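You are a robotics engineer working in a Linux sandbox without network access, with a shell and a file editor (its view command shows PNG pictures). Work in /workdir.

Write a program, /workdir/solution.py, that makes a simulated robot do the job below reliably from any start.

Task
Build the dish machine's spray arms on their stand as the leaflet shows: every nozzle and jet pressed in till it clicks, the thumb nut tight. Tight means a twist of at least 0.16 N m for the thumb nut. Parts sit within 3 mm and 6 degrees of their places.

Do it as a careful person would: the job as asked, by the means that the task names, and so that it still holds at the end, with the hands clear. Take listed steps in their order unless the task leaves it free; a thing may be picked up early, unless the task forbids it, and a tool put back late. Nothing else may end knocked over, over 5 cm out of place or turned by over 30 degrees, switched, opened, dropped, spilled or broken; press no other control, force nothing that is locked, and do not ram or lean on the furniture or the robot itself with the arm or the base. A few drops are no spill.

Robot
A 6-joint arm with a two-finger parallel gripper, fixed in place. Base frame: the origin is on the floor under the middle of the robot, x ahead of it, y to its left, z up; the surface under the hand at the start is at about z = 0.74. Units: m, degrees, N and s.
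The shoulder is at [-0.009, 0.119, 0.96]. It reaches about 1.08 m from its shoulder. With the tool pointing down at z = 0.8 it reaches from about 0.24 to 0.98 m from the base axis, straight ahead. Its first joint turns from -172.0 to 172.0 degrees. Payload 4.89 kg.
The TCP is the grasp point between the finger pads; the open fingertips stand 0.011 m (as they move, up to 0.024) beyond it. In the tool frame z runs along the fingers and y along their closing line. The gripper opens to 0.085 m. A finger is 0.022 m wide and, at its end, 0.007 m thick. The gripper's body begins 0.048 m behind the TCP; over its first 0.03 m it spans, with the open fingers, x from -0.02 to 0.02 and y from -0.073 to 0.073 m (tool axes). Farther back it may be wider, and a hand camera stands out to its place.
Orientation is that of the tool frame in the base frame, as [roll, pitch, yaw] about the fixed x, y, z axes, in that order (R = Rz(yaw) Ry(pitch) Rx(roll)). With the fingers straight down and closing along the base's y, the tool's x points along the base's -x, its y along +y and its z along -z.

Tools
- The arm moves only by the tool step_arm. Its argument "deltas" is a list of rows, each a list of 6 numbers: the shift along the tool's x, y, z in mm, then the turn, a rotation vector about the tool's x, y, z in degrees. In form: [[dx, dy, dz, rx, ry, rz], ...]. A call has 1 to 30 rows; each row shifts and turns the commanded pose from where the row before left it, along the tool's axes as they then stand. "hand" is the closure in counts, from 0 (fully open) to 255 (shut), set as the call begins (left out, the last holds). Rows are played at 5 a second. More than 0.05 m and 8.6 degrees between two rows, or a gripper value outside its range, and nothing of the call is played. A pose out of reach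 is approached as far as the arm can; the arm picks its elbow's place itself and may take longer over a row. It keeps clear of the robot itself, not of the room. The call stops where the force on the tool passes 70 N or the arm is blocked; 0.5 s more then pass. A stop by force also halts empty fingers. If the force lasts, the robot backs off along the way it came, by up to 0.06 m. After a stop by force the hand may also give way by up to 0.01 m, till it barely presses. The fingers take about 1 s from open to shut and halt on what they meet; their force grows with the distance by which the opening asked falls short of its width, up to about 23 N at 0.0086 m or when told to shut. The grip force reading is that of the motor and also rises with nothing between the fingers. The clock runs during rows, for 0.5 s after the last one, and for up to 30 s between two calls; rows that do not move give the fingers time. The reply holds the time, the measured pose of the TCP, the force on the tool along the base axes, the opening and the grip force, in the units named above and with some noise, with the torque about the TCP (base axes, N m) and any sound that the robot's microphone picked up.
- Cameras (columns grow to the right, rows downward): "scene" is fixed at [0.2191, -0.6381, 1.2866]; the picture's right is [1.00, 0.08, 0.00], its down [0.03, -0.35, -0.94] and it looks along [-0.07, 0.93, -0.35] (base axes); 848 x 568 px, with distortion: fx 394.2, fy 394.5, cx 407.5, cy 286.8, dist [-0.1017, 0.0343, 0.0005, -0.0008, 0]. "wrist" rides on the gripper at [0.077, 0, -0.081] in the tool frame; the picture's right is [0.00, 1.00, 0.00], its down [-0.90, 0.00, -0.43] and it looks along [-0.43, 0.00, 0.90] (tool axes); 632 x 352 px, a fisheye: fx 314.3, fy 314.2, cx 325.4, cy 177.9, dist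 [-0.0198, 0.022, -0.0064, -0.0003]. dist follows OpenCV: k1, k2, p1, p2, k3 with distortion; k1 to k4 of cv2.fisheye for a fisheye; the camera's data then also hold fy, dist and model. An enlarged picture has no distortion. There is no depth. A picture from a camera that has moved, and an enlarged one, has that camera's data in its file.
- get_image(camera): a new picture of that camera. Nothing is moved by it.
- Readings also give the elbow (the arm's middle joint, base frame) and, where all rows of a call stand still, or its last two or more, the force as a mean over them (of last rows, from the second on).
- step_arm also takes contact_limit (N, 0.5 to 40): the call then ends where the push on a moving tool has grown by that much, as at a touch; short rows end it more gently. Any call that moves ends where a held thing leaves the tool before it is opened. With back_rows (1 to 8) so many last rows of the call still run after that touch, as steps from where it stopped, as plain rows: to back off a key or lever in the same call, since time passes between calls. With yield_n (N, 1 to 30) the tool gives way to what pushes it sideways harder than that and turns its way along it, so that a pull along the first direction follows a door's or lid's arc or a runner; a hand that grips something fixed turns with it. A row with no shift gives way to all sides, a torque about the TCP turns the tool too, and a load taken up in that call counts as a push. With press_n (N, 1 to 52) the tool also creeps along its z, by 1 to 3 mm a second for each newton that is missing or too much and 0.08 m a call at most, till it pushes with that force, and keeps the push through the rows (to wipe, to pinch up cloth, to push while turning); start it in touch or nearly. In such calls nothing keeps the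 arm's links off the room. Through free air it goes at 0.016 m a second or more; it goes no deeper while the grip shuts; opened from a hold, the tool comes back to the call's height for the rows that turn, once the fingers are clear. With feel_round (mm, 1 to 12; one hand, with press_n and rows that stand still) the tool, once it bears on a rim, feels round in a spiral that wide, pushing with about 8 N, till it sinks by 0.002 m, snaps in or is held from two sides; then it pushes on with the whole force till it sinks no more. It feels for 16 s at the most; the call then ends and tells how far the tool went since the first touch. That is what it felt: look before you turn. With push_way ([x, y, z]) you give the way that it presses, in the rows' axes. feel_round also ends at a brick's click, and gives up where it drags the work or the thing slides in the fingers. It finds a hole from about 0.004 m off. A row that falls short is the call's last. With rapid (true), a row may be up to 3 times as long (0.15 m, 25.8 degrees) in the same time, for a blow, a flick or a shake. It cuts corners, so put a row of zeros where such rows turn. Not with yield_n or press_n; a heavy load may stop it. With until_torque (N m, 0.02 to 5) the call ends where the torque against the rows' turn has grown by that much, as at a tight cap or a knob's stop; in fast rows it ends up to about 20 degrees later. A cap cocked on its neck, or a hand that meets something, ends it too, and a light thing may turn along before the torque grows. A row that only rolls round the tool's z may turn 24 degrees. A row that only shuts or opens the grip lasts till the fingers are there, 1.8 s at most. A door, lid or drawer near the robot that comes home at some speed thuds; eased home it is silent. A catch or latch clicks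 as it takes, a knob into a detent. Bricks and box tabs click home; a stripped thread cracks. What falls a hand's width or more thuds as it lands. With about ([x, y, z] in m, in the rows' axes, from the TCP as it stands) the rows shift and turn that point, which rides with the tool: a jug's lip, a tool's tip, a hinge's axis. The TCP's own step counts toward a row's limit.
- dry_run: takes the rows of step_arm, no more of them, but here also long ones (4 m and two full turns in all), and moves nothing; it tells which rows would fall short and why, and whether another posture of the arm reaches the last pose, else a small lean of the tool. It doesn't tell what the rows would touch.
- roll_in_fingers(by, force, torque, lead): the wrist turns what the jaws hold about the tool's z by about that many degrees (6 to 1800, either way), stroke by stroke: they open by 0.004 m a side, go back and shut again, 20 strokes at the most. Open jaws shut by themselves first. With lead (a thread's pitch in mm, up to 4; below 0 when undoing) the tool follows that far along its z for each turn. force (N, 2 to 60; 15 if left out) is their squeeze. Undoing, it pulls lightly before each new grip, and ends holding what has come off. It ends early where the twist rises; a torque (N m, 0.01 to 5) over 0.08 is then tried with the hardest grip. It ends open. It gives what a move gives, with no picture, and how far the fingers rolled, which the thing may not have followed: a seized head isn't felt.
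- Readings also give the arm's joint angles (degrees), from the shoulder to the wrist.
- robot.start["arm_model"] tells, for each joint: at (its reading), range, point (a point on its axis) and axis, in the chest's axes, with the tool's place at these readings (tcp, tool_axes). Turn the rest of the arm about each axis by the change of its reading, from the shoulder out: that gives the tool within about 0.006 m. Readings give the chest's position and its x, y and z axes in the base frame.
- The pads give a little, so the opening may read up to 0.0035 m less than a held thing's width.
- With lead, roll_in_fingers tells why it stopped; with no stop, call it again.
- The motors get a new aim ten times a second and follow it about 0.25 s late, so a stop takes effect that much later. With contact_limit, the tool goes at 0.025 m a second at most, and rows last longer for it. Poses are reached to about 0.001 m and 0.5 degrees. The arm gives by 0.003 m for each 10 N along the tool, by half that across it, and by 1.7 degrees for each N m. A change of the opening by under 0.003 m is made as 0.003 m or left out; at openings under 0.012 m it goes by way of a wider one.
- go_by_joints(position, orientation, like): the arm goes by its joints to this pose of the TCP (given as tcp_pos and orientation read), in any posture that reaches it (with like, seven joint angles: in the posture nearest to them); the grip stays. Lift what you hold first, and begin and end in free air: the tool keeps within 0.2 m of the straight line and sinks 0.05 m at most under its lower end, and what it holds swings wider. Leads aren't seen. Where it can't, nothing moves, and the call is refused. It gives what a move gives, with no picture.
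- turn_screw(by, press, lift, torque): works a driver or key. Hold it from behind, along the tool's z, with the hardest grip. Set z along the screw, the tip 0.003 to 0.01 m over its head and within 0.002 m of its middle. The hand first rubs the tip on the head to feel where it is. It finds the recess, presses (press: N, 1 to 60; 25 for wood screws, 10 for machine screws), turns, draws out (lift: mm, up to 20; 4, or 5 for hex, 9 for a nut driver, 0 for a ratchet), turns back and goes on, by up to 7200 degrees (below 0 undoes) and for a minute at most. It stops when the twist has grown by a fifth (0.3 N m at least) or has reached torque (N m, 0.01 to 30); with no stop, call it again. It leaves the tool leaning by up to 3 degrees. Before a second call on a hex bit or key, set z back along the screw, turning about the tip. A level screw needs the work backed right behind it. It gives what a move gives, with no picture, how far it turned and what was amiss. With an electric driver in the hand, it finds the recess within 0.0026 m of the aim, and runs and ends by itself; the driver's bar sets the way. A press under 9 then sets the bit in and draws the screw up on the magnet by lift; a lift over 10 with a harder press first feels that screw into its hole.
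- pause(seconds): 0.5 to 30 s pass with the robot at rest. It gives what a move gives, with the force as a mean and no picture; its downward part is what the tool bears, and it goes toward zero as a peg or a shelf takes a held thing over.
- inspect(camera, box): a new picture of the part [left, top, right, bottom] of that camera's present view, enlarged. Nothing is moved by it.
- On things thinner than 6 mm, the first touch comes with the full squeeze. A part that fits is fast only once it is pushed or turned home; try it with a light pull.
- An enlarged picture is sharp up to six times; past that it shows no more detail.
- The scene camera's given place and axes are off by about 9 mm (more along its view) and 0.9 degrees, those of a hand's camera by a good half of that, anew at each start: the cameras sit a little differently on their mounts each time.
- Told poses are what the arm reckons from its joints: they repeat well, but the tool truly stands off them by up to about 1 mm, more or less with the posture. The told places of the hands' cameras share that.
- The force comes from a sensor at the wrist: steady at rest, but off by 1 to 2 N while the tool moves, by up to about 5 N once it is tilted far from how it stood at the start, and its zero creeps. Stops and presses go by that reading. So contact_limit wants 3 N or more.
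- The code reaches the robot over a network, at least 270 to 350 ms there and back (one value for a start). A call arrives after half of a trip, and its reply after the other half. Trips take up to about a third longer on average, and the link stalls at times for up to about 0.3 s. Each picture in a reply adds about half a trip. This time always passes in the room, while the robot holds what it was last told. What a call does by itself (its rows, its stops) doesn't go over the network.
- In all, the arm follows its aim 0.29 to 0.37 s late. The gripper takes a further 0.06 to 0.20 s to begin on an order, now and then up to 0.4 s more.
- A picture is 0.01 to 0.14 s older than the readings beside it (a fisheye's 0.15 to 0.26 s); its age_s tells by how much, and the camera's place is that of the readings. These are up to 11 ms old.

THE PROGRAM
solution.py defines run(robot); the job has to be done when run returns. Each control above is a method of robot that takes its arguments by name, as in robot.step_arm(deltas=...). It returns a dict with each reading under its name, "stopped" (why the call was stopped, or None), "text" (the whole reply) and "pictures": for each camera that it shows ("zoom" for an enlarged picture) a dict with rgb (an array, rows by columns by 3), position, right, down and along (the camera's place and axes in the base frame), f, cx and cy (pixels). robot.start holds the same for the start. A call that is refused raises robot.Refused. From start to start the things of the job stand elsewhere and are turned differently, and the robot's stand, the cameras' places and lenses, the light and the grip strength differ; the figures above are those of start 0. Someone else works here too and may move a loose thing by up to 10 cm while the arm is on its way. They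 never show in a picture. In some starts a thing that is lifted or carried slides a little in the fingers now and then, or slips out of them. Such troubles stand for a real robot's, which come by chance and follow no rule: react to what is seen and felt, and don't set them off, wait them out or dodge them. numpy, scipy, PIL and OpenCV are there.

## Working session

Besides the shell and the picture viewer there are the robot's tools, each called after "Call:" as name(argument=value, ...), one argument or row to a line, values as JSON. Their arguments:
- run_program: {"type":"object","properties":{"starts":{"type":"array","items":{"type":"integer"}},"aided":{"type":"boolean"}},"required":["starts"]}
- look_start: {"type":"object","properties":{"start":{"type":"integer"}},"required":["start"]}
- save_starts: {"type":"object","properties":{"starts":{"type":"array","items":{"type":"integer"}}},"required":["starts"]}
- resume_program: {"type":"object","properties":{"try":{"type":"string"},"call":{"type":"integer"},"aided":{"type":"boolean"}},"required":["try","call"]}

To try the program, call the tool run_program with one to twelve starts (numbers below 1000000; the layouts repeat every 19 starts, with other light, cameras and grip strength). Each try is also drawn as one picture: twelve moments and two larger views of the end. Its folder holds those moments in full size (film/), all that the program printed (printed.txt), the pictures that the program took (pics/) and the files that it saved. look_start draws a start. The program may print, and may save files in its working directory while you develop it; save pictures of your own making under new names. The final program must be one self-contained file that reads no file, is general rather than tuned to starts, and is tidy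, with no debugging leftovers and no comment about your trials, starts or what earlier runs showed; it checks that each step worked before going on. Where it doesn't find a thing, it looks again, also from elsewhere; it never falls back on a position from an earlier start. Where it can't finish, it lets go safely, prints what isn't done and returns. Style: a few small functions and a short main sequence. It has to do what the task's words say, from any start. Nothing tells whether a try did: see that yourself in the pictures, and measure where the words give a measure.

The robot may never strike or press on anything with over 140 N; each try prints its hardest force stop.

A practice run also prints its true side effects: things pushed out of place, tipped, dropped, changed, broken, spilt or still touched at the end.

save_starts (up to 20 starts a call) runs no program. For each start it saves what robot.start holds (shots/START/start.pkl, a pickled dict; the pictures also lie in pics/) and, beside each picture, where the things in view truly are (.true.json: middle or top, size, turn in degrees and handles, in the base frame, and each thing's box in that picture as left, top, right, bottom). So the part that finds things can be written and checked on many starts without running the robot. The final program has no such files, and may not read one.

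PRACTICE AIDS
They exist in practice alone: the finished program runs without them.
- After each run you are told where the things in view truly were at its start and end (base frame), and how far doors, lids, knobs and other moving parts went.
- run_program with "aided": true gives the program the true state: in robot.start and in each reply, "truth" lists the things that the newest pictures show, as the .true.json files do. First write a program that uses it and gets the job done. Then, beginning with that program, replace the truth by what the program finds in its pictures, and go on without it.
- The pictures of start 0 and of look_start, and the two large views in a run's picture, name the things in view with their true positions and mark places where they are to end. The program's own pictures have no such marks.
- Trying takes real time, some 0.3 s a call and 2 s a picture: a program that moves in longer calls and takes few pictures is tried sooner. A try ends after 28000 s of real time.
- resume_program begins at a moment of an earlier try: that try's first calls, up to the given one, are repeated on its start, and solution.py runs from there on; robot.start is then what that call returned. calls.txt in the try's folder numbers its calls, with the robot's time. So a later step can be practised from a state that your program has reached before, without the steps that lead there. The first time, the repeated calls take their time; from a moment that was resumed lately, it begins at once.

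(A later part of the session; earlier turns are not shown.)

```bash
cd /workdir && cat dev/src/35_bench.py dev/src/40_arm.py dev/src/50_plan.py
```

```text
# ---------------------------------------------------------------- what is known of the bench

GOOD_MATCH = 0.45


class Relief:
    """The height of the highest thing over each cell of a patch."""

    def __init__(self, patch, things, ground):
        self.patch, self.heights, self.grown = patch, patch.blank() + ground, {}
        solids = [solid for thing in things for solid in thing.solids]
        for solid in sorted(solids, key=lambda solid: solid[:, 2].max()):
            fill(self.heights, patch.cells(solid), solid[:, 2].max())

    def near(self, points, margin):
        """The greatest height within the margin of each point."""
        if margin not in self.grown:
            self.grown[margin] = cv2.dilate(self.heights, disc(margin / self.patch.cell))
        return self.patch.read(self.grown[margin], points)

    def gap(self, points, margin):
        """How far the lowest of each row of points is above what lies within the margin."""
        return (points[..., 2] - self.near(points, margin)).min(-1)


class Bench:
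    """The things on the bench and the lie of the bench itself."""

    def __init__(self, stand):
        self.stand, self.level = stand.pose, stand.pose[2, 3]
        self.things = [stand, Thing(SPINDLE, stand.pose)]
        self.patch = Patch(stand.pose[:3, 3], 1000, 4)
        self.back = self.stand[:3, 1] * np.sign(self.stand[:3, 1] @ self.stand[:3, 3])
        self.top, self.bare = self.patch.blank() + 1, self.patch.blank()
        self.ground = self.patch.blank() + self.level
        self.last_seen, self.phantoms = {}, []

    def of(self, *kinds):
        return [thing for thing in self.things if thing.kind in kinds]

    def loose(self, *kinds):
        return [thing for thing in self.of(*kinds) if not thing.seated]

    def lacking(self, kind):
        """How many parts of that kind the stand still lacks."""
        return kind.count - sum(thing.seated for thing in self.of(kind))

    def others(self, thing):
        return [other for other in self.things if other is not thing]

    def nearest(self, kind, place, reach):
        """The loose thing of that kind that is nearest to a place, if there is one within reach."""
        distances = {thing: np.linalg.norm(thing.middle - place) for thing in self.loose(kind)}
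        return min((thing for thing in distances if distances[thing] < reach), key=distances.get, default=None)

    def forget(self, thing):
        self.things.remove(thing)
        self.last_seen[thing.kind] = thing.middle

    def add(self, thing):
        """Notes a part, in place of anything loose that it has been taken for."""
        mistaken = self.nearest(thing.kind, thing.middle, 15)
        self.things = self.others(mistaken) + [thing]

    def chart(self, views):
        """Maps the bench top and the large loose things on it."""
        self.things = [thing for thing in self.things if thing not in self.loose(BOARD, *ARMS)]
        finders = {LEAFLET: partial(find_large, headings=heading_of(self.back) + np.arange(-45, 46, 3)),
                   BOARD: find_large, WASH_ARM: find_arm, RINSE_ARM: find_arm}
        for kind, find in finders.items():
            patch = Patch(self.stand[:3, 3], 480, 4) if kind is LEAFLET else self.patch
            found = None if self.of(kind) else find(views, kind, self.things, patch, self.level)
            self.things += [found] if found else []
        wood = self.patch.wood(views, self.things, self.level)
        self.top = self.best_rectangle(np.clip(wood - 0.6, -0.4, 0.4) * (wood != 0))
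        self.bare = self.top * (cv2.blur(wood, (3, 3)) > 0.1)
        self.fence(wood)

    def best_rectangle(self, scores):
        """The cells of the rectangle around the stand, and square to it, that has the highest sum."""
        steps = (apply(inverse(self.stand), self.patch.everywhere(0))[..., :2] / self.patch.cell + 400).astype(int)
        inside = np.abs(steps - 400) < 50
        for axis in (0, 1, 0, 1):
            run = np.cumsum(np.bincount(steps[..., axis].ravel(), (scores * inside[..., 1 - axis]).ravel()))
            inside[..., axis] = (steps[..., axis] > run[:400].argmin()) & (steps[..., axis] <= 400 + run[400:].argmax())
        return inside.all(-1).astype(np.float32)

    def fence(self, wood):
        """Raises the ground over strange things, beside the bench and behind the leaflet, where the wall is."""
        behind = self.patch.everywhere(0) @ self.back
        front = behind[self.top > 0].min()
        wall = max([(solid @ self.back).max() for thing in self.of(LEAFLET) for solid in thing.solids], default=1000)
        strange = cv2.morphologyEx((wood < 0) * self.top, cv2.MORPH_OPEN, disc(6)) > 0
        strange &= behind > self.stand[:3, 3] @ self.back
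        beside = (self.top == 0) & (behind > front + 60)
        heights = [700, 80, 60 if self.of(LEAFLET) else LEAFLET.height]
        self.ground = self.level + np.select([behind > wall + 20, beside, strange], heights).astype(np.float32)

    def relief(self, things, around=None):
        """A coarse relief of the whole bench, or a fine one around a point."""
        if around is None:
            return Relief(self.patch, things, self.ground)
        return Relief(Patch(around, 140, 0.75), things, self.level)

    def guesses(self, view, kind, pixel, by_hole):
        """The poses in which a part could rest with its middle or its hole at a pixel, by the height it rests on."""
        flat = self.of(STAND, BOARD, *ARMS)
        relief = self.relief(flat, view.on_level(pixel, self.level + 40))
        floors = {solid[:, 2].max() for thing in flat for solid in thing.solids[:3 if thing.kind is STAND else None]}
        found, on_bench = {}, []
        for floor, T in product(floors | {self.level}, resting_poses(kind)[:1 if by_hole else None]):
            seen = apply(T, Z * kind.height if by_hole else kind.middle)
            place = view.on_level(pixel, floor + seen[2]) - seen
            if floor == self.level:
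                on_bench.append(shifted(T, place))
            if abs(relief.near(place, 0) - floor) < 0.5:
                found.setdefault(floor, []).append(shifted(T, place))
        return found or {self.level: on_bench}

    def match(self, view, kind, stain, pixel, others, by_hole, taken=False):
        """The part that best explains a hole or the stain at a pixel; its quality is 0 if too little of it shows."""
        if not by_hole:
            pixel = blob_middle(stain, pixel, 0.85 * kind.width * view.scale(view.on_level(pixel, self.level + 10)))
        found = []
        for floor, guesses in self.guesses(view, kind, pixel, by_hole).items():
            hidden = view.cover(others, max(floor + 9, self.level + 18)) | taken
            T, quality = best_match(view, kind, guesses, stain, hidden)
            shown = likeness(view, kind, T, stain, hidden)[1]
            found.append(Thing(kind, T, view=view, quality=quality * (shown > 0.45)))
        return max(found, key=lambda thing: thing.quality)

    def update(self, view):
        """Brings the small loose parts in line with what the view shows."""
        for thing in self.loose(*SMALL):
            self.confirm(view, thing)
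        for kind in SMALL:
            if kind not in DRAB or not any(thing.is_sure for thing in self.of(kind)):
                self.discover(view, kind)

    def confirm(self, view, thing):
        """Measures a part anew if this view is about as sharp as any before, and forgets it if it is gone."""
        kind, sharpness = thing.kind, min(thing.view.scale(thing.middle), 2.5) if thing.view else 0
        if view.scale(thing.middle) < 0.8 * sharpness or not view.shows(view.project(thing.middle)):
            return
        hidden = view.cover(self.others(thing), max(thing.middle[2], self.level + 18))
        stain = blobs(view, kind, hidden)
        coloured, shown = likeness(view, kind, thing.pose, stain, hidden)
        if shown < 0.5:
            return
        pixel = view.project(apply(thing.pose, Z * kind.height if kind is NUT else kind.middle))
        fresh = self.match(view, kind, stain, pixel, self.others(thing), by_hole=kind is NUT)
        T, quality = best_fit([best_match(view, kind, [thing.pose], stain, hidden), (fresh.pose, fresh.quality)])
        if quality > GOOD_MATCH:
            thing.pose, thing.view, thing.quality = T, view, quality
        elif coloured < 0.25 or thing.quality < 0.65:
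            self.forget(thing)

    def explained(self, view, *kinds):
        """Where the view shows the gripper, the leaflet or known things of these kinds."""
        solids = [solid for thing in self.of(LEAFLET, *kinds) for solid in thing.solids]
        return view.hand | view.mask(solids, 2 * view.scale(view.on_level(view.size / 2, self.level)))

    def sightings(self, view, kind):
        """What could be parts of that kind, going by blobs of its colour and, if it is drab, by dark holes."""
        def on_bench(pixel):
            place = view.on_level(pixel, self.level + 10)
            return self.patch.read(self.top, place) and self.patch.read(self.ground, place) < self.level + 100

        if kind.tint:
            taken = self.explained(view, STAND, SPINDLE, *ORDER) if kind in DRAB else self.explained(view, kind)
            stain = blobs(view, kind, taken)
            for pixel in filter(on_bench, thick_spots(view, kind, stain, self.level)):
                yield self.match(view, kind, stain, pixel, self.things, by_hole=False, taken=taken & (kind in DRAB))
        if kind in DRAB:
            stain = blobs(view, kind, self.explained(view, SPINDLE, *ORDER))
            sockets = view.mask([apply(board.pose, mark) for board in self.of(BOARD) for mark in BOARD.marks], 2)
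            for pixel in filter(on_bench, dark_holes(view, kind, stain & ~sockets, self.level)):
                yield self.match(view, kind, stain, pixel, self.things, by_hole=True)

    def lying_part(self, views, kind, centre):
        """What looks most like a part of that kind on its side, near a place."""
        patch = Patch(centre, 90, 2.5)
        places = patch.everywhere(kind.width / 2 - 1).reshape(-1, 3)
        floors = Relief(patch, self.of(STAND, BOARD), self.level).near(places, 6)
        hidden = [view.cover(self.things, self.level + 19) | self.explained(view, *ORDER) for view in views]
        T, quality = find_lying(views, kind, hidden, (places + np.outer(floors, Z))[floors < self.level + 10])
        return Thing(kind, T, quality=quality)

    def discover(self, view, kind):
        """Adds the parts of one kind that the view shows and that are not known."""
        for found in sorted(self.sightings(view, kind), key=lambda thing: -thing.quality):
            known = self.of(kind) + [thing for thing in self.phantoms if thing.kind is kind and found.quality < 0.75]
            if found.quality > GOOD_MATCH and all(np.linalg.norm(found.middle - thing.middle) > 0.8 * kind.width
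                                                  for thing in known):
                self.things.append(found)


# ---------------------------------------------------------------- the arm

class Kinematics:
    """Joint angles for tool poses, in the elbow-up posture that the arm starts in."""

    def __init__(self, start):
        model = start["arm_model"]
        points, axes, tcp = np.array(model["point"]) * 1000, np.array(model["axis"]), np.array(model["tcp"]) * 1000
        self.base = points[0] + np.array(start["chest position"]) * 1000
        self.offset = (points[5] - points[0]) @ axes[1]
        self.upper = np.linalg.norm(np.cross(points[3] - points[1], axes[1]))
        self.fore = np.linalg.norm(np.cross(points[4] - points[3], axes[1]))
        self.wrist, self.hand = (points[5] - tcp) @ axes[5], (tcp - points[5]) @ axes[6]
        self.ranges = np.delete(np.array(model["range"], float), 2, 0)
        self.ranges[0], self.ranges[2, 0], self.ranges[4] = (-104, 118), 14, (25, 155)

    def solve(self, T):
        """The joint angles (NaN out of reach) and points along the wrist and the forearm."""
        z = T[..., :3, 2]
        head = T[..., :3, 3] - self.hand * z - self.base
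        with np.errstate(invalid="ignore"):
            yaw = np.radians(heading_of(head)) - np.arcsin(self.offset / np.linalg.norm(head[..., :2], axis=-1))
            ahead = np.stack([np.cos(yaw), np.sin(yaw), 0 * yaw], -1)
            left = np.cross(Z, ahead)
            link = unit(np.cross(z, left))
            knuckle = head - self.wrist * link
            out, up = dot(knuckle, ahead), knuckle[..., 2]
            elbow = np.arccos((out ** 2 + up ** 2 - self.upper ** 2 - self.fore ** 2) / (2 * self.upper * self.fore))
        shoulder = np.arctan2(out, up) - np.arctan2(self.fore * np.sin(elbow), self.upper + self.fore * np.cos(elbow))
        pitch = shoulder + elbow + np.arctan2(link[..., 2], dot(link, ahead))
        roll = np.arctan2(dot(np.cross(T[..., :3, 0], link), z), -dot(link, T[..., :3, 0]))
        joints = np.degrees(np.stack([yaw, shoulder, elbow, pitch, np.arccos(dot(z, left)), roll], -1))
        bend = self.upper * (np.sin(shoulder)[..., None] * ahead + np.cos(shoulder)[..., None] * Z)
        inner = knuckle - self.offset * left
        links = [head + 60 * z, head, knuckle, knuckle - 65 * left, inner, 0.75 * inner + 0.25 * bend,
                 0.5 * (inner + bend)]
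        return joints, np.nan_to_num(np.stack(links, -2)) + self.base

    def slack(self, joints):
        """The degrees left to the nearest end of a joint's range; negative out of reach."""
        room = np.minimum(joints - self.ranges[:, 0], self.ranges[:, 1] - joints).min(-1)
        return np.nan_to_num(room, nan=-1.0)

    @staticmethod
    def rotation(joints):
        yaw, shoulder, elbow, pitch, side, roll = np.moveaxis(joints, -1, 0)
        return (turn(Z, yaw) @ turn(Y, shoulder + elbow - pitch) @ turn(X, 90 - side)
                @ np.diag([-1.0, 1, -1]) @ turn(Z, roll))


def rows_through(poses):
    """The shifts and turns, each in the tool's own axes, that lead from each pose to the next."""
    steps = inverse(poses[:-1]) @ poses[1:]
    return np.c_[steps[:, :3, 3], Rotation.from_matrix(steps[:, :3, :3]).as_rotvec(degrees=True)]


class Arm:
    """Moves the tool to poses and keeps the newest readings."""

    def __init__(self, robot):
        self.robot, self.reading, self.heard = robot, robot.start, []
        self.kinematics = Kinematics(robot.start)
        self.camera = Camera(robot.start, self.pose)
        self.aim = self.pose

    @property
    def pose(self):
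        rotation = Rotation.from_euler("xyz", self.reading["orientation"], degrees=True).as_matrix()
        return pose(np.array(self.reading["tcp_pos"]) * 1000, rotation)

    @property
    def joints(self):
        return np.delete(self.reading["joint angles"], 2)

    @property
    def opening(self):
        return float(np.clip(self.reading["gripper_width"] * 1000, 0, FULL_OPENING))

    def call(self, control, **arguments):
        """Runs one control of the robot; returns why it stopped early, if it did."""
        try:
            self.reading = getattr(self.robot, control)(**arguments)
        except self.robot.Refused as refusal:
            raise Trouble(f"{control} was refused: {refusal}") from refusal
        self.heard += re.findall(r"heard: (.*)", self.reading["text"])
        self.aim = self.pose
        return self.reading["stopped"]

    def follow(self, poses, opening=None, **options):
        """Plays one row for each pose; returns why it stopped early, if it did."""
        rows = rows_through(np.array([self.aim, *poses])).tolist()
        if opening is not None:
            options["hand"] = int(round(255 * max(1 - opening / FULL_OPENING, 0)))
        for first in range(0, len(rows), 30):
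            stopped = self.call("step_arm", deltas=rows[first:first + 30], **options)
            if stopped:
                return stopped
        self.aim = poses[-1]
        return None

    def line(self, start, goal, stride=40.0):
        """Poses from start to goal: the TCP goes straight, or round the base, and the joints turn the tool evenly."""
        first, last = self.kinematics.solve(np.array([start, goal]))[0]
        if np.isnan([first, last]).any():
            raise OutOfReach("a pose is out of reach")
        nearest = min(distance_out(start[:3, 3]), distance_out(goal[:3, 3]), EASY_REACH)

        def divided(count):
            places = np.linspace(start[:3, 3], goal[:3, 3], count + 1)
            places[:, :2] *= np.maximum(nearest / distance_out(places), 1)[:, None]
            return pose(places, self.kinematics.rotation(np.linspace(first, last, count + 1)))

        trial = divided(12)
        steps = rows_through(trial) * [1, 1, 1, 5, 5, 5]
        longest = np.linalg.norm(steps.reshape(-1, 3), axis=1).max()
        return list(divided(int(12 * longest / stride) + 1)[1:])

    def land(self, poses, opening=None):
        """Follows poses through free air and ends with a short row, as that is tracked most closely."""
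        start, goal = self.aim, poses[-1]
        stopped = self.follow([*poses[:-1], shifted(goal, 3 * Z), goal, goal], opening)
        if stopped:
            raise Trouble(f"the arm was {stopped}")
        if np.linalg.norm(self.pose[:3, 3] - goal[:3, 3]) > 8:
            reached = np.argmin([np.linalg.norm(T - self.pose) for T in poses])
            self.aim = self.pose
            self.follow(self.line(self.aim, [start, *poses][max(reached - 1, 0)]))
            raise OutOfReach("the arm fell short of a pose")
        self.aim = between(goal, self.pose, 0.5)

    def move(self, goal, opening=None):
        self.land(self.line(self.aim, goal), opening)

    def descend(self, goal, limit=6):
        """Lowers the tool to the goal by feel; returns by how many mm it ends above it."""
        count = int(np.linalg.norm(goal[:3, 3] - self.aim[:3, 3]) / 4) + 1
        self.follow([between(self.aim, goal, (i + 1) / count) for i in range(count)], contact_limit=limit)
        return self.pose[2, 3] - goal[2, 3]

    def push(self, force, poses=None, **options):
        """Pushes straight down, standing still or through the poses."""
        down = self.aim[:3, :3].T @ -Z
        self.follow(poses or [self.aim] * 6, press_n=force, push_way=down.tolist(), **options)

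    def lift(self, height, opening=None):
        """Goes straight up from wherever the arm was last sent, which after a push is below where it is."""
        count = int(height / 20) + 1
        self.follow([shifted(self.aim, height * min((i + 1) / count, 1) * Z) for i in range(count + 1)], opening)
        self.aim = self.pose

    def set_opening(self, opening):
        self.follow([self.aim] * (2 + int(abs(opening - self.opening) / 17)), opening)

    def picture(self, target, half_width):
        frame = self.camera.box_around(self.pose, target, half_width)
        return View(self.robot.inspect(camera="wrist", box=frame)["pictures"]["zoom"], self.camera, self.opening)


# ---------------------------------------------------------------- planning

LINK_RADIUS = 50
BODY_SKIN = skin(BODY_BOXES, 13)
HOVER = 45
STEEPEST_LEAN = 72


@lru_cache
def finger_skin(opening, shut, spacing):
    return skin(finger_boxes(opening, shut), spacing)


def hand_skin(opening):
    return np.vstack([BODY_SKIN, finger_skin(round(opening), 0, 13)])


def in_batches(measure, tools):
    return np.concatenate([np.zeros(0)] + [measure(tools[i:i + 300].astype(np.float32))
                                           for i in range(0, len(tools), 300)])


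def lean_of(tools):
    return angle_between(tools[..., :3, 2], -Z)


def turn_between(tools, other):
    traces = np.sum(tools[..., :3, :3] * other[:3, :3], axis=(-1, -2))
    return np.degrees(np.arccos(np.clip((traces - 1) / 2, -1, 1)))


def drawn_in(tool, most):
    """The pose shifted by at most that much toward a distance from the base at which the arm moves freely."""
    place = tool[:3, 3]
    return shifted(tool, unit(place * [1, 1, 0]) * np.clip(EASY_REACH - distance_out(place), -most, most))


class Planner:
    """Judges tool poses against what is known of the bench."""

    def __init__(self, kinematics, bench):
        self.kinematics, self.bench = kinematics, bench

    def slack(self, tools):
        """The degrees left in the joints' ranges; negative out of reach or near the robot's own column."""
        joints, links = self.kinematics.solve(tools)
        apart = np.linalg.norm(links[..., :4, :2] - self.kinematics.base[:2], axis=-1).min(-1) > 230
        return np.where(apart, self.kinematics.slack(joints), -1.0)

    def strain(self, tools, headroom):
        """A cost for poses that are awkward there or that much higher up; infinite out of reach."""
        slack = np.minimum(self.slack(tools), self.slack(shifted(tools, headroom * Z)))
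        cost = np.maximum(20 - slack, 0) / 4 + np.maximum(lean_of(tools) - 45, 0) / 8
        return np.where((slack > 3) & (lean_of(tools) < STEEPEST_LEAN), cost, np.inf)

    def rise(self, tools, points, relief, margin):
        """How far each pose must rise for the arm's links and these points of the tool to keep a margin."""
        def measure(batch):
            links = relief.gap(self.kinematics.solve(batch)[1], LINK_RADIUS + margin) - LINK_RADIUS
            return margin - np.minimum(relief.gap(apply(batch, points), margin), links)
        return in_batches(measure, tools)

    def airspace(self):
        """The relief to travel over: nowhere lower than a loose part that may have been put there."""
        relief = self.bench.relief(self.bench.things)
        relief.heights = np.maximum(relief.heights, self.bench.level + 28)
        return relief

    def way(self, line, points):
        """Lifts a close-set line of poses over what is under it; returns the poses to play."""
        line = np.array(line)
        needed = line[:, 2, 3] + np.maximum(self.rise(line, points, self.airspace(), 14), 0)
        steps = np.abs(np.subtract.outer(np.arange(len(line)), np.arange(len(line))))
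        lifted = line.copy()
        lifted[:, 2, 3] = (needed - 12 * np.maximum(steps - 2, 0)).max(1)
        if np.isnan(self.kinematics.solve(lifted)[0]).any():
            raise OutOfReach("the way is out of reach")
        end = shifted(line[-1], (needed[-1] - line[-1, 2, 3]) * Z)
        poses = [line[0]]
        for target in [lifted[0], *lifted[:-1:2], lifted[-1], lifted[-1], end]:
            count = int(np.linalg.norm(target[:3, 3] - poses[-1][:3, 3]) / 46) + 1
            poses += [between(poses[-1], target, (i + 1) / count) for i in range(count)]
        return poses[1:]

    def viewpoint(self, target, distance, slant, camera, joints, eyes):
        """A clear pose that shows the target at about that slant, and not as from the camera's recent places."""
        headings, leans, gazes = grid(np.arange(-150, 151, 30), (-25, -10, 5, 20, 35), (3, 14, 25))
        headings = headings + heading_of(target)
        rays = aimed(target, headings, leans + gazes)[:, :3, 2]
        tools = aimed(target - distance * rays, headings, leans) @ pose(-camera.on_tool[:3, 3])
        relief = self.airspace()
        clear = (self.slack(tools) > 8) & (self.rise(tools, hand_skin(FULL_OPENING), relief, 14) <= 0)
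        if not clear.any():
            raise Trouble("there is no clear viewpoint")
        sight = target - np.arange(56, 160, 8)[:, None] * rays[:, None]
        effort = np.abs(self.kinematics.solve(tools)[0] - joints).max(1)
        cost = np.abs(np.abs(leans + gazes) - slant) + effort / 8 + 40 * (relief.gap(sight, 14) < 0)
        for apart in (angle_between(rays, target - eye) for eye in eyes):
            cost += 10 * np.exp(-(apart / 22) ** 2) + 30 * (apart < 4)
        return tools[np.argmin(np.where(clear, cost, np.inf))]
```

```bash
cd /workdir && cat dev/src/55_grip.py dev/src/60_job.py
```

```text
class Site:
    """The surroundings of a place where the fingers have to work."""

    def __init__(self, planner, things, around):
        self.planner, self.coarse = planner, planner.bench.relief(things)
        self.fine = planner.bench.relief(things, around)

    def finger_rise(self, tools, opening, shut, margin):
        points = finger_skin(opening, shut, 4)
        return 1.0 - in_batches(lambda batch: self.fine.gap(apply(batch, points), margin), tools)

    def body_rise(self, tools, margin=8):
        return self.planner.rise(tools, BODY_SKIN, self.coarse, margin)


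class Berth(Site):
    """A place for a part, with the poses that the part may take there."""

    def __init__(self, planner, things, kind, poses, headroom=HOVER, short=(1, 6), steepest=STEEPEST_LEAN, blind=3):
        """short: how far above the place the hand may have to stop, by the plan and at the worst.

        blind: the cost of having the camera on the low side, from where it sees the place edge on.
        """
        super().__init__(planner, things, apply(poses[0], kind.middle))
        self.kind, self.poses, self.headroom = kind, poses, headroom
        self.short, self.steepest, self.blind = short, steepest, blind

    def tools(self, held):
        """The tool poses that put a part so held in the berth. A round part may be taken to face any way."""
        if self.kind.faces != 2:
            held = held @ spun(heading_of(held[1, :3]) - 90)
        tools = self.poses @ inverse(held)
        return tools[lean_of(tools) < self.steepest]

    def best(self, held, near=None):
        """The cost of the best of those tool poses, that pose, and how far above it the hand has to stop.

        With near, the pose of a hand that already holds the part, less is asked of the fit.
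        """
        tools, planning = self.tools(held), near is None
        tools = tools[lean_of(tools) < self.steepest - 3 * planning]
        camera_low = tools[:, 2, 0] < -0.3
        cost = self.planner.strain(tools, self.headroom) + np.where(camera_low, self.blind if planning else 3, 0)
        tools, cost = tools[np.isfinite(cost)], cost[np.isfinite(cost)]
        if not len(tools):
            return np.inf, None, 0
        width = np.ptp(apply(held, np.vstack(self.kind.solids))[:, 1]).round()
        short, roomy = (np.maximum(self.finger_rise(tools, width + 8, width, margin), 0) for margin in (1.5, 4))
        cost += short / 2 + 3 * (roomy > short) + (0 if planning else turn_between(tools, near) / 30)
        cost += 2 * (self.body_rise(tools, 12) > short)
        cost[(short > self.short[not planning]) | (self.body_rise(tools, 8 if planning else 4) > short)] = np.inf
        return cost.min(), tools[cost.argmin()], short[cost.argmin()]


def pad_cover(kind, held):
    """The mm of a part's side that lie between the pads, for each of its poses in the tool's frame."""
    along = np.arange(-84, 85, 6) if kind in ARMS else [0]
    x, z = grid(along, np.arange(kind.band[0] + 0.25, kind.band[1], 0.5))
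    points = apply(held, np.c_[x, 0 * x, z]).reshape(len(held), len(along), len(z) // len(along), 3)
    inside = (np.abs(points[..., 0]) < PAD_HALF - 1) & (points[..., 2] < fingertip(kind.width) - 0.5)
    return inside.sum(-1).max(-1) / 2


def upward(tools):
    """The steepest way up along the pads."""
    return unit(Z - tools[:, 2:3, 1] * tools[:, :3, 1])


def side_grips(thing):
    """Tool poses that pinch a part's sides from every direction and reach as deep as is of use."""
    kind, up = thing.kind, thing.pose[2, :3]
    length = kind.band[1] - kind.band[0]
    if thing.lies:
        spins, shifts, depth = heading_of(up) + np.array([0, 180]), np.arange(-24, 25, 1.5), kind.width / 2
    else:
        spins = np.arange(0, 360, 360 / kind.faces) if kind.faces else heading_of(up) + np.arange(0, 360, 15)
        shifts, depth = np.arange(-2, 3) * 4, min(length, 16) - length / 2
    spin, slant, shift = grid(spins, np.arange(-180, 180, 7.5), np.arange(-60, 61, 10) if kind in ARMS else shifts)
    return reaching(thing.pose @ aimed(kind.middle, spin, slant), shift, depth, kind.width)


def rough_grips(thing, width):
    """Tool poses that close on a part of that width from any side, however it then turns in the fingers."""
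    heading, roll, lean, shift = grid(heading_of(thing.axis) + np.arange(3.75, 360, 7.5), (-10, 0, 10),
                                      np.arange(-52.5, 53, 7.5), (-6, 0, 6))
    tools = pose(thing.centre, turn(Z, heading) @ turn(X, roll)) @ aimed((0, 0, 0), 0, lean)
    return reaching(tools, shift, thing.kind.width / 2, width)


def reaching(tools, shift, depth, width):
    """Shifts tool poses level along the pads, and sets the fingertips that deep under the TCP's place."""
    tools = shifted(tools, shift[:, None] * np.cross(tools[:, :3, 1], upward(tools)) - depth * upward(tools))
    return tools[lean_of(tools) < 55] @ pose(-fingertip(width) * Z)


def rough_cost(thing, tools):
    """Prefers grips that have the part's centre well inside the pads."""
    centre = apply(inverse(tools), thing.centre)
    inset = np.minimum(PAD_HALF - np.abs(centre[:, 0]), fingertip(thing.kind.width) - centre[:, 2])
    return np.where(inset > 2, 9 + np.maximum(7 - inset, 0) + 10 * np.abs(tools[:, 2, 1]), np.inf)


def side_cost(thing, tools):
    """Prefers grips that cover much of the part near its middle, with the camera looking along its axis."""
    kind, held = thing.kind, inverse(tools) @ thing.pose
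    cover, middle = pad_cover(kind, held), apply(held, kind.middle)
    cost = np.maximum(min(kind.band[1] - kind.band[0] - 3, 12) - cover, 0) + 2 * np.maximum(6 - cover, 0)
    cost += np.abs(middle[:, 0]) / 8
    if kind in PLUGS:
        corners = apply(inverse(held), box((-PAD_HALF, PAD_HALF), (0,), (fingertip(kind.width),)))
        cost += np.maximum(kind.band[0] - corners[..., 2].min(1) - 2, 0) / 2
    else:
        slant = np.degrees(np.arctan2(held[:, 0, 2], np.abs(held[:, 2, 2])))
        cost += np.abs(slant - (0 if kind is NUT else 30)) / 8
    return np.where(cover >= 3.5, cost, np.inf)


@dataclass
class Grip:
    tool: np.ndarray
    opening: float
    cost: float
    rough: bool = False


def clear_grips(planner, things, thing, rough=False):
    """The grips on a part that touch nothing else, best first."""
    site, grips = Site(planner, [other for other in things if other is not thing], thing.middle), []
    site.coarse, shut = planner.bench.relief(things), thing.kind.width
    site.fine.heights = np.maximum(site.fine.heights, thing.bottom)
    width = round(2 * np.linalg.norm(np.vstack(thing.solids) - thing.centre, axis=1).max()) if rough else shut
    poses = rough_grips(thing, width) if rough else side_grips(thing)
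    poses = poses[np.isfinite(planner.strain(poses, HOVER))]
    for room, margin, penalty in ((2, 2, 0), (1, 1, 3)) if rough else ((5, 3, 0), (3, 1.5, 3)):
        opening = width + 2 * room
        rise = site.finger_rise(poses, opening, shut, margin)
        tools = shifted(poses, upward(poses) * (np.maximum(rise, 0) / upward(poses)[:, 2])[:, None])[rise < 25]
        cost = (rough_cost if rough else side_cost)(thing, tools) + planner.strain(tools, HOVER) + penalty
        tools, cost = tools[np.isfinite(cost)], cost[np.isfinite(cost)]
        clear = site.body_rise(tools, 4 if penalty else 8) <= 0
        clear &= site.finger_rise(tools, opening, shut, margin) < 0.3
        grips += [Grip(tool, opening, value, rough) for tool, value in zip(tools[clear], cost[clear])]
    return sorted(grips, key=lambda grip: grip.cost)


def choose_grip(grips, thing, berth):
    """The best of the grips with which the part can also be put in the berth; None if there is none."""
    best, least = None, np.inf
    for grip in islice((grip for grip in grips if len(berth.tools(inverse(grip.tool) @ thing.pose))), 200):
        if grip.cost < least - 1:
            cost = grip.cost + berth.best(inverse(grip.tool) @ thing.pose)[0]
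            if cost < least:
                best, least = replace(grip, cost=cost), cost
    return best


def seats(bench, kind):
    """The poses in which the things of one kind are to end."""
    carrier = PLUGS.get(kind, kind)
    base = bench.stand @ flat_pose(carrier.seat * Z, 90 if carrier is RINSE_ARM else 0)
    if kind not in PLUGS:
        return [base]
    return [base @ pose((x, 0, kind.seat - carrier.seat)) for x in sorted(carrier.holes, key=abs)]


def built_before(bench, kind):
    """The things that will be on the stand when the turn of this kind comes."""
    return [Thing(earlier, seat, True) for earlier in ORDER[:ORDER.index(kind)] for seat in seats(bench, earlier)]


def seat_berth(planner, things, kind, seat):
    poses = seat @ spun(np.arange(0, 360, 180 if kind in ARMS else 15))
    if kind in PLUGS:
        return Berth(planner, things, kind, poses, short=(5, 6.5), blind=np.inf)
    if kind is SLEEVE:
        poses = np.vstack([poses, poses @ turned_over(kind)])
    return Berth(planner, things, kind, poses, SPINDLE.height - kind.seat + HOVER, steepest=9 if kind is NUT else 53)


def spare_berths(planner, things, thing):
    """Free places on the bench, best first, where a part can be laid so that it is then easy to grip."""
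    bench, kind = planner.bench, thing.kind
    lying = kind in PLUGS or (kind is SLEEVE and thing.lies) or (kind is NUT and thing.axis[2] < -0.4)
    rests = pose(Z * kind.width / 2, turn(Y, 90) @ turn(Z, [0, 180])) if lying else pose(kind.middle)[None]
    rests = spun(np.arange(0, 360, 20))[:, None] @ rests @ pose(-kind.middle)
    relief = bench.relief(things + built_before(bench, NUT))
    relief.heights[bench.bare == 0] += 2
    spots = bench.patch.points(np.argwhere(bench.bare[::6, ::6])[:, ::-1] * 6, bench.level)
    cost = np.linalg.norm(spots - thing.middle, axis=1) / 100 + np.abs(np.linalg.norm(spots[:, :2], axis=1) - 660) / 50
    cost += sum(2 * (relief.near(spots, margin) > bench.level + 1) for margin in (56, 72, 96))
    cost += np.maximum(-50 - heading_of(spots), 0) / 3
    cost[relief.near(spots, 40) > bench.level + 1] = np.inf
    for _ in range(12):
        spot = spots[cost.argmin()]
        if np.isinf(cost.min()):
            return
        cost[np.linalg.norm(spots - spot, axis=1) < 70] = np.inf
        poses = shifted(rests, spot).reshape(-1, 4, 4)
        later = poses[:, None] @ aimed(kind.middle, [0, 180], -50 if lying else -30) @ pose(-fingertip(kind.width) * Z)
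        later = later[np.arange(len(poses)), lean_of(later).argmin(1)]
        easy = (planner.strain(later, HOVER) < 1) & (planner.rise(shifted(later, 12 * Z), BODY_SKIN, relief, 14) <= 0)
        easy &= relief.near(apply(poses, skin(kind.solids, 10)), 24).max(1) < bench.level + 1
        if easy.any():
            yield Berth(planner, things, kind, poses[easy], short=(4, 30))


# ---------------------------------------------------------------- looking around

class Worker:
    """The arm at the bench: it knows what is there and what it holds, and finds its own way."""

    def __init__(self, robot):
        self.arm, self.rng = Arm(robot), np.random.default_rng(0)
        self.bench = self.planner = self.held = None
        self.eyes = deque(maxlen=4)

    def travel(self, goal, opening=None):
        """Goes to the goal, or to the lowest pose above it that is well clear of everything.

        Where the straight way is out of reach, it goes by way of the arm's easy middle range.
        """
        points = [hand_skin(max(self.arm.opening, opening or 0))]
        if self.held:
            points.append(apply(self.held.pose, skin(self.held.kind.solids, 10)))
        for pull in (0, 60, 150, 300):
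            start = self.arm.aim
            stops = [start, drawn_in(start, pull), drawn_in(goal, pull), goal] if pull else [start, goal]
            with suppress(OutOfReach):
                legs = [self.arm.line(first, last, stride=20) for first, last in zip(stops, stops[1:])]
                return self.arm.land(self.planner.way([start, *chain(*legs)], np.vstack(points)), opening)
        raise OutOfReach("no clear way is within reach")

    def holds(self):
        return self.held is not None and self.arm.opening > 4

    def check_hold(self, by_its_sides=False):
        if not self.holds():
            raise Trouble(f"the {self.held.kind.name} is not in the fingers")
        if by_its_sides and not -4.5 < self.arm.opening - self.held.kind.width < 2.5:
            raise Trouble(f"the {self.held.kind.name} is not held by its sides")

    def view(self, target, distance, half_width, slant):
        """A picture of a place from a clear viewpoint."""
        arm = self.arm
        tool = self.planner.viewpoint(target, distance, slant, arm.camera, arm.joints, self.eyes)
        self.eyes.append(apply(tool, arm.camera.on_tool[:3, 3]))
        self.travel(tool, FULL_OPENING)
        return arm.picture(target, half_width)

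    def look(self, target, distance=240, half_width=110, slant=12):
        """Takes a picture of a place and notes the small parts that it shows."""
        view = self.view(target, distance, half_width, slant)
        self.bench.update(view)
        return view


def high_pose(heading):
    """A pose well above the bench from which the camera looks out along a heading."""
    return aimed(turn(Z, heading) @ X * 540 + Z * (BENCH_LEVEL + 400), heading, 12)


def from_above(arm, heading, radii, half_width):
    """Pictures of places along a heading, taken from high up; none if the arm cannot turn that far."""
    try:
        arm.move(high_pose(heading), FULL_OPENING)
    except Trouble:
        return []
    return [arm.picture(turn(Z, heading) @ X * radius + Z * BENCH_LEVEL, half_width) for radius in radii]


def stand_sightings(arm):
    """Where the stand seems to be, going by a picture from where the hand is and then by more from elsewhere."""
    views = [arm.picture(apply(arm.pose, 350 * Z), 450)]
    ahead = heading_of(arm.pose[:3, 3])
    for heading in (None, 0, 40, -40, 75, -75):
        if heading is not None:
            views += from_above(arm, heading + ahead / 4, [600], 500)
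        arm.camera.balance(views)
        arm.camera.error = np.eye(4)
        stand = find_large(views[-1:], STAND, [], Patch(views[-1].tool[:3, 3], 700, 4), BENCH_LEVEL)
        if stand:
            yield stand


def touch_level(arm, stand):
    """The height of the bench, from a light touch on the tip of the spindle."""
    tip = apply(stand.pose, Z * (SPINDLE.height + fingertip(0)))
    arm.move(aimed(tip + 60 * Z, heading_of(tip), 0), 0)
    arm.move(shifted(arm.aim, -45 * Z))
    short = arm.descend(shifted(arm.aim, -25 * Z), limit=4)
    level = arm.pose[2, 3] - fingertip(0) - SPINDLE.height
    arm.lift(80)
    if short < 3:
        raise Trouble("the spindle is not where the pictures put it")
    return level


def calibrate(arm, stand):
    """Views the stand from several sides and solves for its pose and the camera's mount together."""
    target, views = stand.pose[:3, 3] + 30 * Z, []
    for heading, lean, gaze, distance in ((140, 0, 18, 330), (70, -15, 5, 300), (0, 25, 5, 350),
                                          (-140, -10, 10, 330), (-70, 10, 20, 330), (0, -20, 25, 290)):
        heading += heading_of(target)
        eye = target - distance * aimed(target, heading, lean + gaze)[:3, 2]
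        with suppress(OutOfReach):
            arm.move(aimed(eye, heading, lean) @ pose(-arm.camera.on_tool[:3, 3]), FULL_OPENING)
            views.append(arm.picture(target, 190))
    if len(views) < 3:
        raise Trouble("the stand is out of reach")
    hidden, heading = [view.hand for view in views], heading_of(stand.pose[:3, 0])
    stand.pose, support = fit(views, STAND, flat_pose([*stand.pose[:2, 3], BENCH_LEVEL], heading), (15, 2, 0.1, 3),
                              (24, 20, 16, 12, 12, 8, 5, 3, 2), hidden, calibrate=True)
    if support < 0.5:
        raise Trouble("the stand could not be measured")
    guess = flat_pose([*stand.pose[:2, 3], touch_level(arm, stand)], heading_of(stand.pose[:3, 0]))
    stand.pose, _ = fit(views, STAND, guess, (2, 0.01, 0.002, 1), (3, 2, 2, 1, 1), hidden, calibrate=True)
    return views


def find_stand(arm):
    """The stand, borne out by close views and a touch, and those views."""
    for stand in stand_sightings(arm):
        with suppress(Trouble):
            return stand, calibrate(arm, stand)
    raise Trouble("the stand was not found")


def sweep(worker, views=()):
    """Maps the whole bench from above."""
    bench, views = worker.bench, list(views)
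    headings = heading_of(bench.stand[:3, 3]) + np.arange(-2, 3) * 26 + worker.rng.uniform(-6, 6)
    worker.travel(high_pose(heading_of(worker.arm.pose[:3, 3])), FULL_OPENING)
    for heading in headings:
        views += from_above(worker.arm, heading, (520, 860), 290)
    bench.chart(views)
    for view in views:
        bench.update(view)


def look_closer(worker):
    """Takes a close picture of every part that has only been glimpsed, and drops those that do not bear it out."""
    bench = worker.bench
    for _ in range(40):
        glimpsed = [thing for thing in bench.loose(*SMALL) if not thing.is_sure]
        if not glimpsed:
            break
        thing = min(glimpsed, key=lambda thing: np.linalg.norm(thing.middle - worker.arm.pose[:3, 3]))
        for slant in (25 if thing.kind is SLEEVE else 12, 35):
            if thing in bench.things and not thing.is_sure:
                with suppress(Trouble):
                    worker.look(thing.middle, slant=slant)
        if thing in bench.things and not thing.is_sure:
            bench.things.remove(thing)
    for kind in DRAB:
        for thing in sorted(bench.loose(kind), key=lambda thing: thing.quality)[:-1]:
            bench.things.remove(thing)


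def has_all(bench, kind):
    return len(bench.loose(kind)) >= bench.lacking(kind)


def search_around(worker, kind, place):
    """Looks at a place from several sides. A drab part that lies there may show only by its outline."""
    bench, views = worker.bench, []
    for distance, half_width, slant in ((330, 190, 15), (300, 150, 40), (280, 130, 40), (280, 130, 20)):
        views.append(worker.look(place, distance, half_width, slant))
        look_closer(worker)
        if has_all(bench, kind):
            return
    found = bench.lying_part(views, kind, place) if kind in DRAB else None
    if found and found.quality > 0.35:
        bench.add(found)
        examine(worker, found)


def search(worker, kind, thorough):
    """Looks for missing parts of one kind: where one was last seen, from above, on the stand and maybe all over."""
    bench = worker.bench
    last = np.r_[bench.last_seen.get(kind, bench.stand[:3, 3])[:2], bench.level + 10]
    legs = apply(bench.stand, [[95, 0, 15], [0, 60, 15], [-95, 0, 15], [0, -60, 15]])
    spots = bench.patch.points(np.argwhere(bench.top[10::45, 10::45])[:, ::-1] * 45 + 10, bench.level + 10)
    spots = sorted(spots, key=lambda spot: np.linalg.norm(spot - last)) if thorough else []
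    steps = [partial(search_around, worker, kind, last), partial(sweep, worker)]
    steps += [partial(search_around, worker, kind, leg) for leg in legs]
    steps += [partial(worker.look, spot, 280, 150, 30) for spot in spots]
    for step in [partial(sweep, worker)] * 3 if kind in ARMS else steps:
        if has_all(bench, kind):
            break
        with suppress(Trouble):
            step()
        look_closer(worker)
    bench.last_seen.pop(kind, None)


def take_stock(worker):
    """Looks for the parts that have gone missing since the last time."""
    look_closer(worker)
    for kind in list(worker.bench.last_seen):
        search(worker, kind, thorough=False)


def survey(worker):
    """Finds the stand, calibrates the camera on it, maps the bench and finds the parts."""
    stand, views = find_stand(worker.arm)
    worker.bench = Bench(stand)
    worker.planner = Planner(worker.arm.kinematics, worker.bench)
    sweep(worker, views)
    look_closer(worker)
    for kind in ORDER:
        search(worker, kind, thorough=True)


def measure_arm(worker, thing):
    """Measures an arm from two sides, where it was or near there; returns it, or None if it does not show."""
    bench, others = worker.bench, worker.bench.others(thing)
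    views = [worker.look(thing.middle, 370, 270, slant) for slant in (35, 12)]
    hidden = [view.cover(others, thing.middle[2]) for view in views]
    T, support = fit(views, thing.kind, thing.pose, (4, 1, 0.5, 2), (6, 4, 2.5), hidden)
    found = find_arm(views, thing.kind, others, Patch(thing.middle, 340, 3), bench.level)
    if found and found.quality > support - 0.1:
        T, support = found.pose, found.quality
    if support < 0.6:
        return None
    thing.pose, thing.view, thing.quality = T, views[-1], support
    return thing


def measure_small(worker, thing):
    """Measures the part of that kind that is at about that place from two sides; None if they do not agree."""
    bench, kind, views, guesses = worker.bench, thing.kind, [], [thing.pose]
    for slant in (45, 22 if kind is SLEEVE else 10):
        views.append(worker.look(thing.middle, 220, 90, slant))
        thing = bench.nearest(kind, thing.middle, 25)
        if not thing:
            return None
        guesses.append(thing.pose)
    middles = apply(np.array(guesses[1:]), kind.middle)
    guesses.append(shifted(thing.pose, crossing([view.pose[:3, 3] for view in views], middles) - thing.middle))
    hidden = [view.cover(bench.others(thing), thing.middle[2]) for view in views]
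    T, quality = best_fit(fit_small(views, kind, guess, (3, 2, 12, 10), (5, 3, 2, 1.2), hidden) for guess in guesses)
    if quality < 0.55:
        return None
    thing.pose = right_way_round(views, T, hidden) if kind is NUT else T
    thing.view, thing.quality = views[-1], quality
    return thing


def examine(worker, thing):
    """Looks closely at a part before it is gripped; returns it as it is now."""
    for _ in range(3):
        with suppress(Trouble):
            found = (measure_arm if thing.kind in ARMS else measure_small)(worker, thing)
            if found:
                found.tries = thing.tries + 1
                return found
        if thing not in worker.bench.things:
            break
    else:
        worker.bench.forget(thing)
    if thing.kind in DRAB:
        worker.bench.phantoms.append(thing)
    raise Trouble(f"the {thing.kind.name} is no longer there")
```

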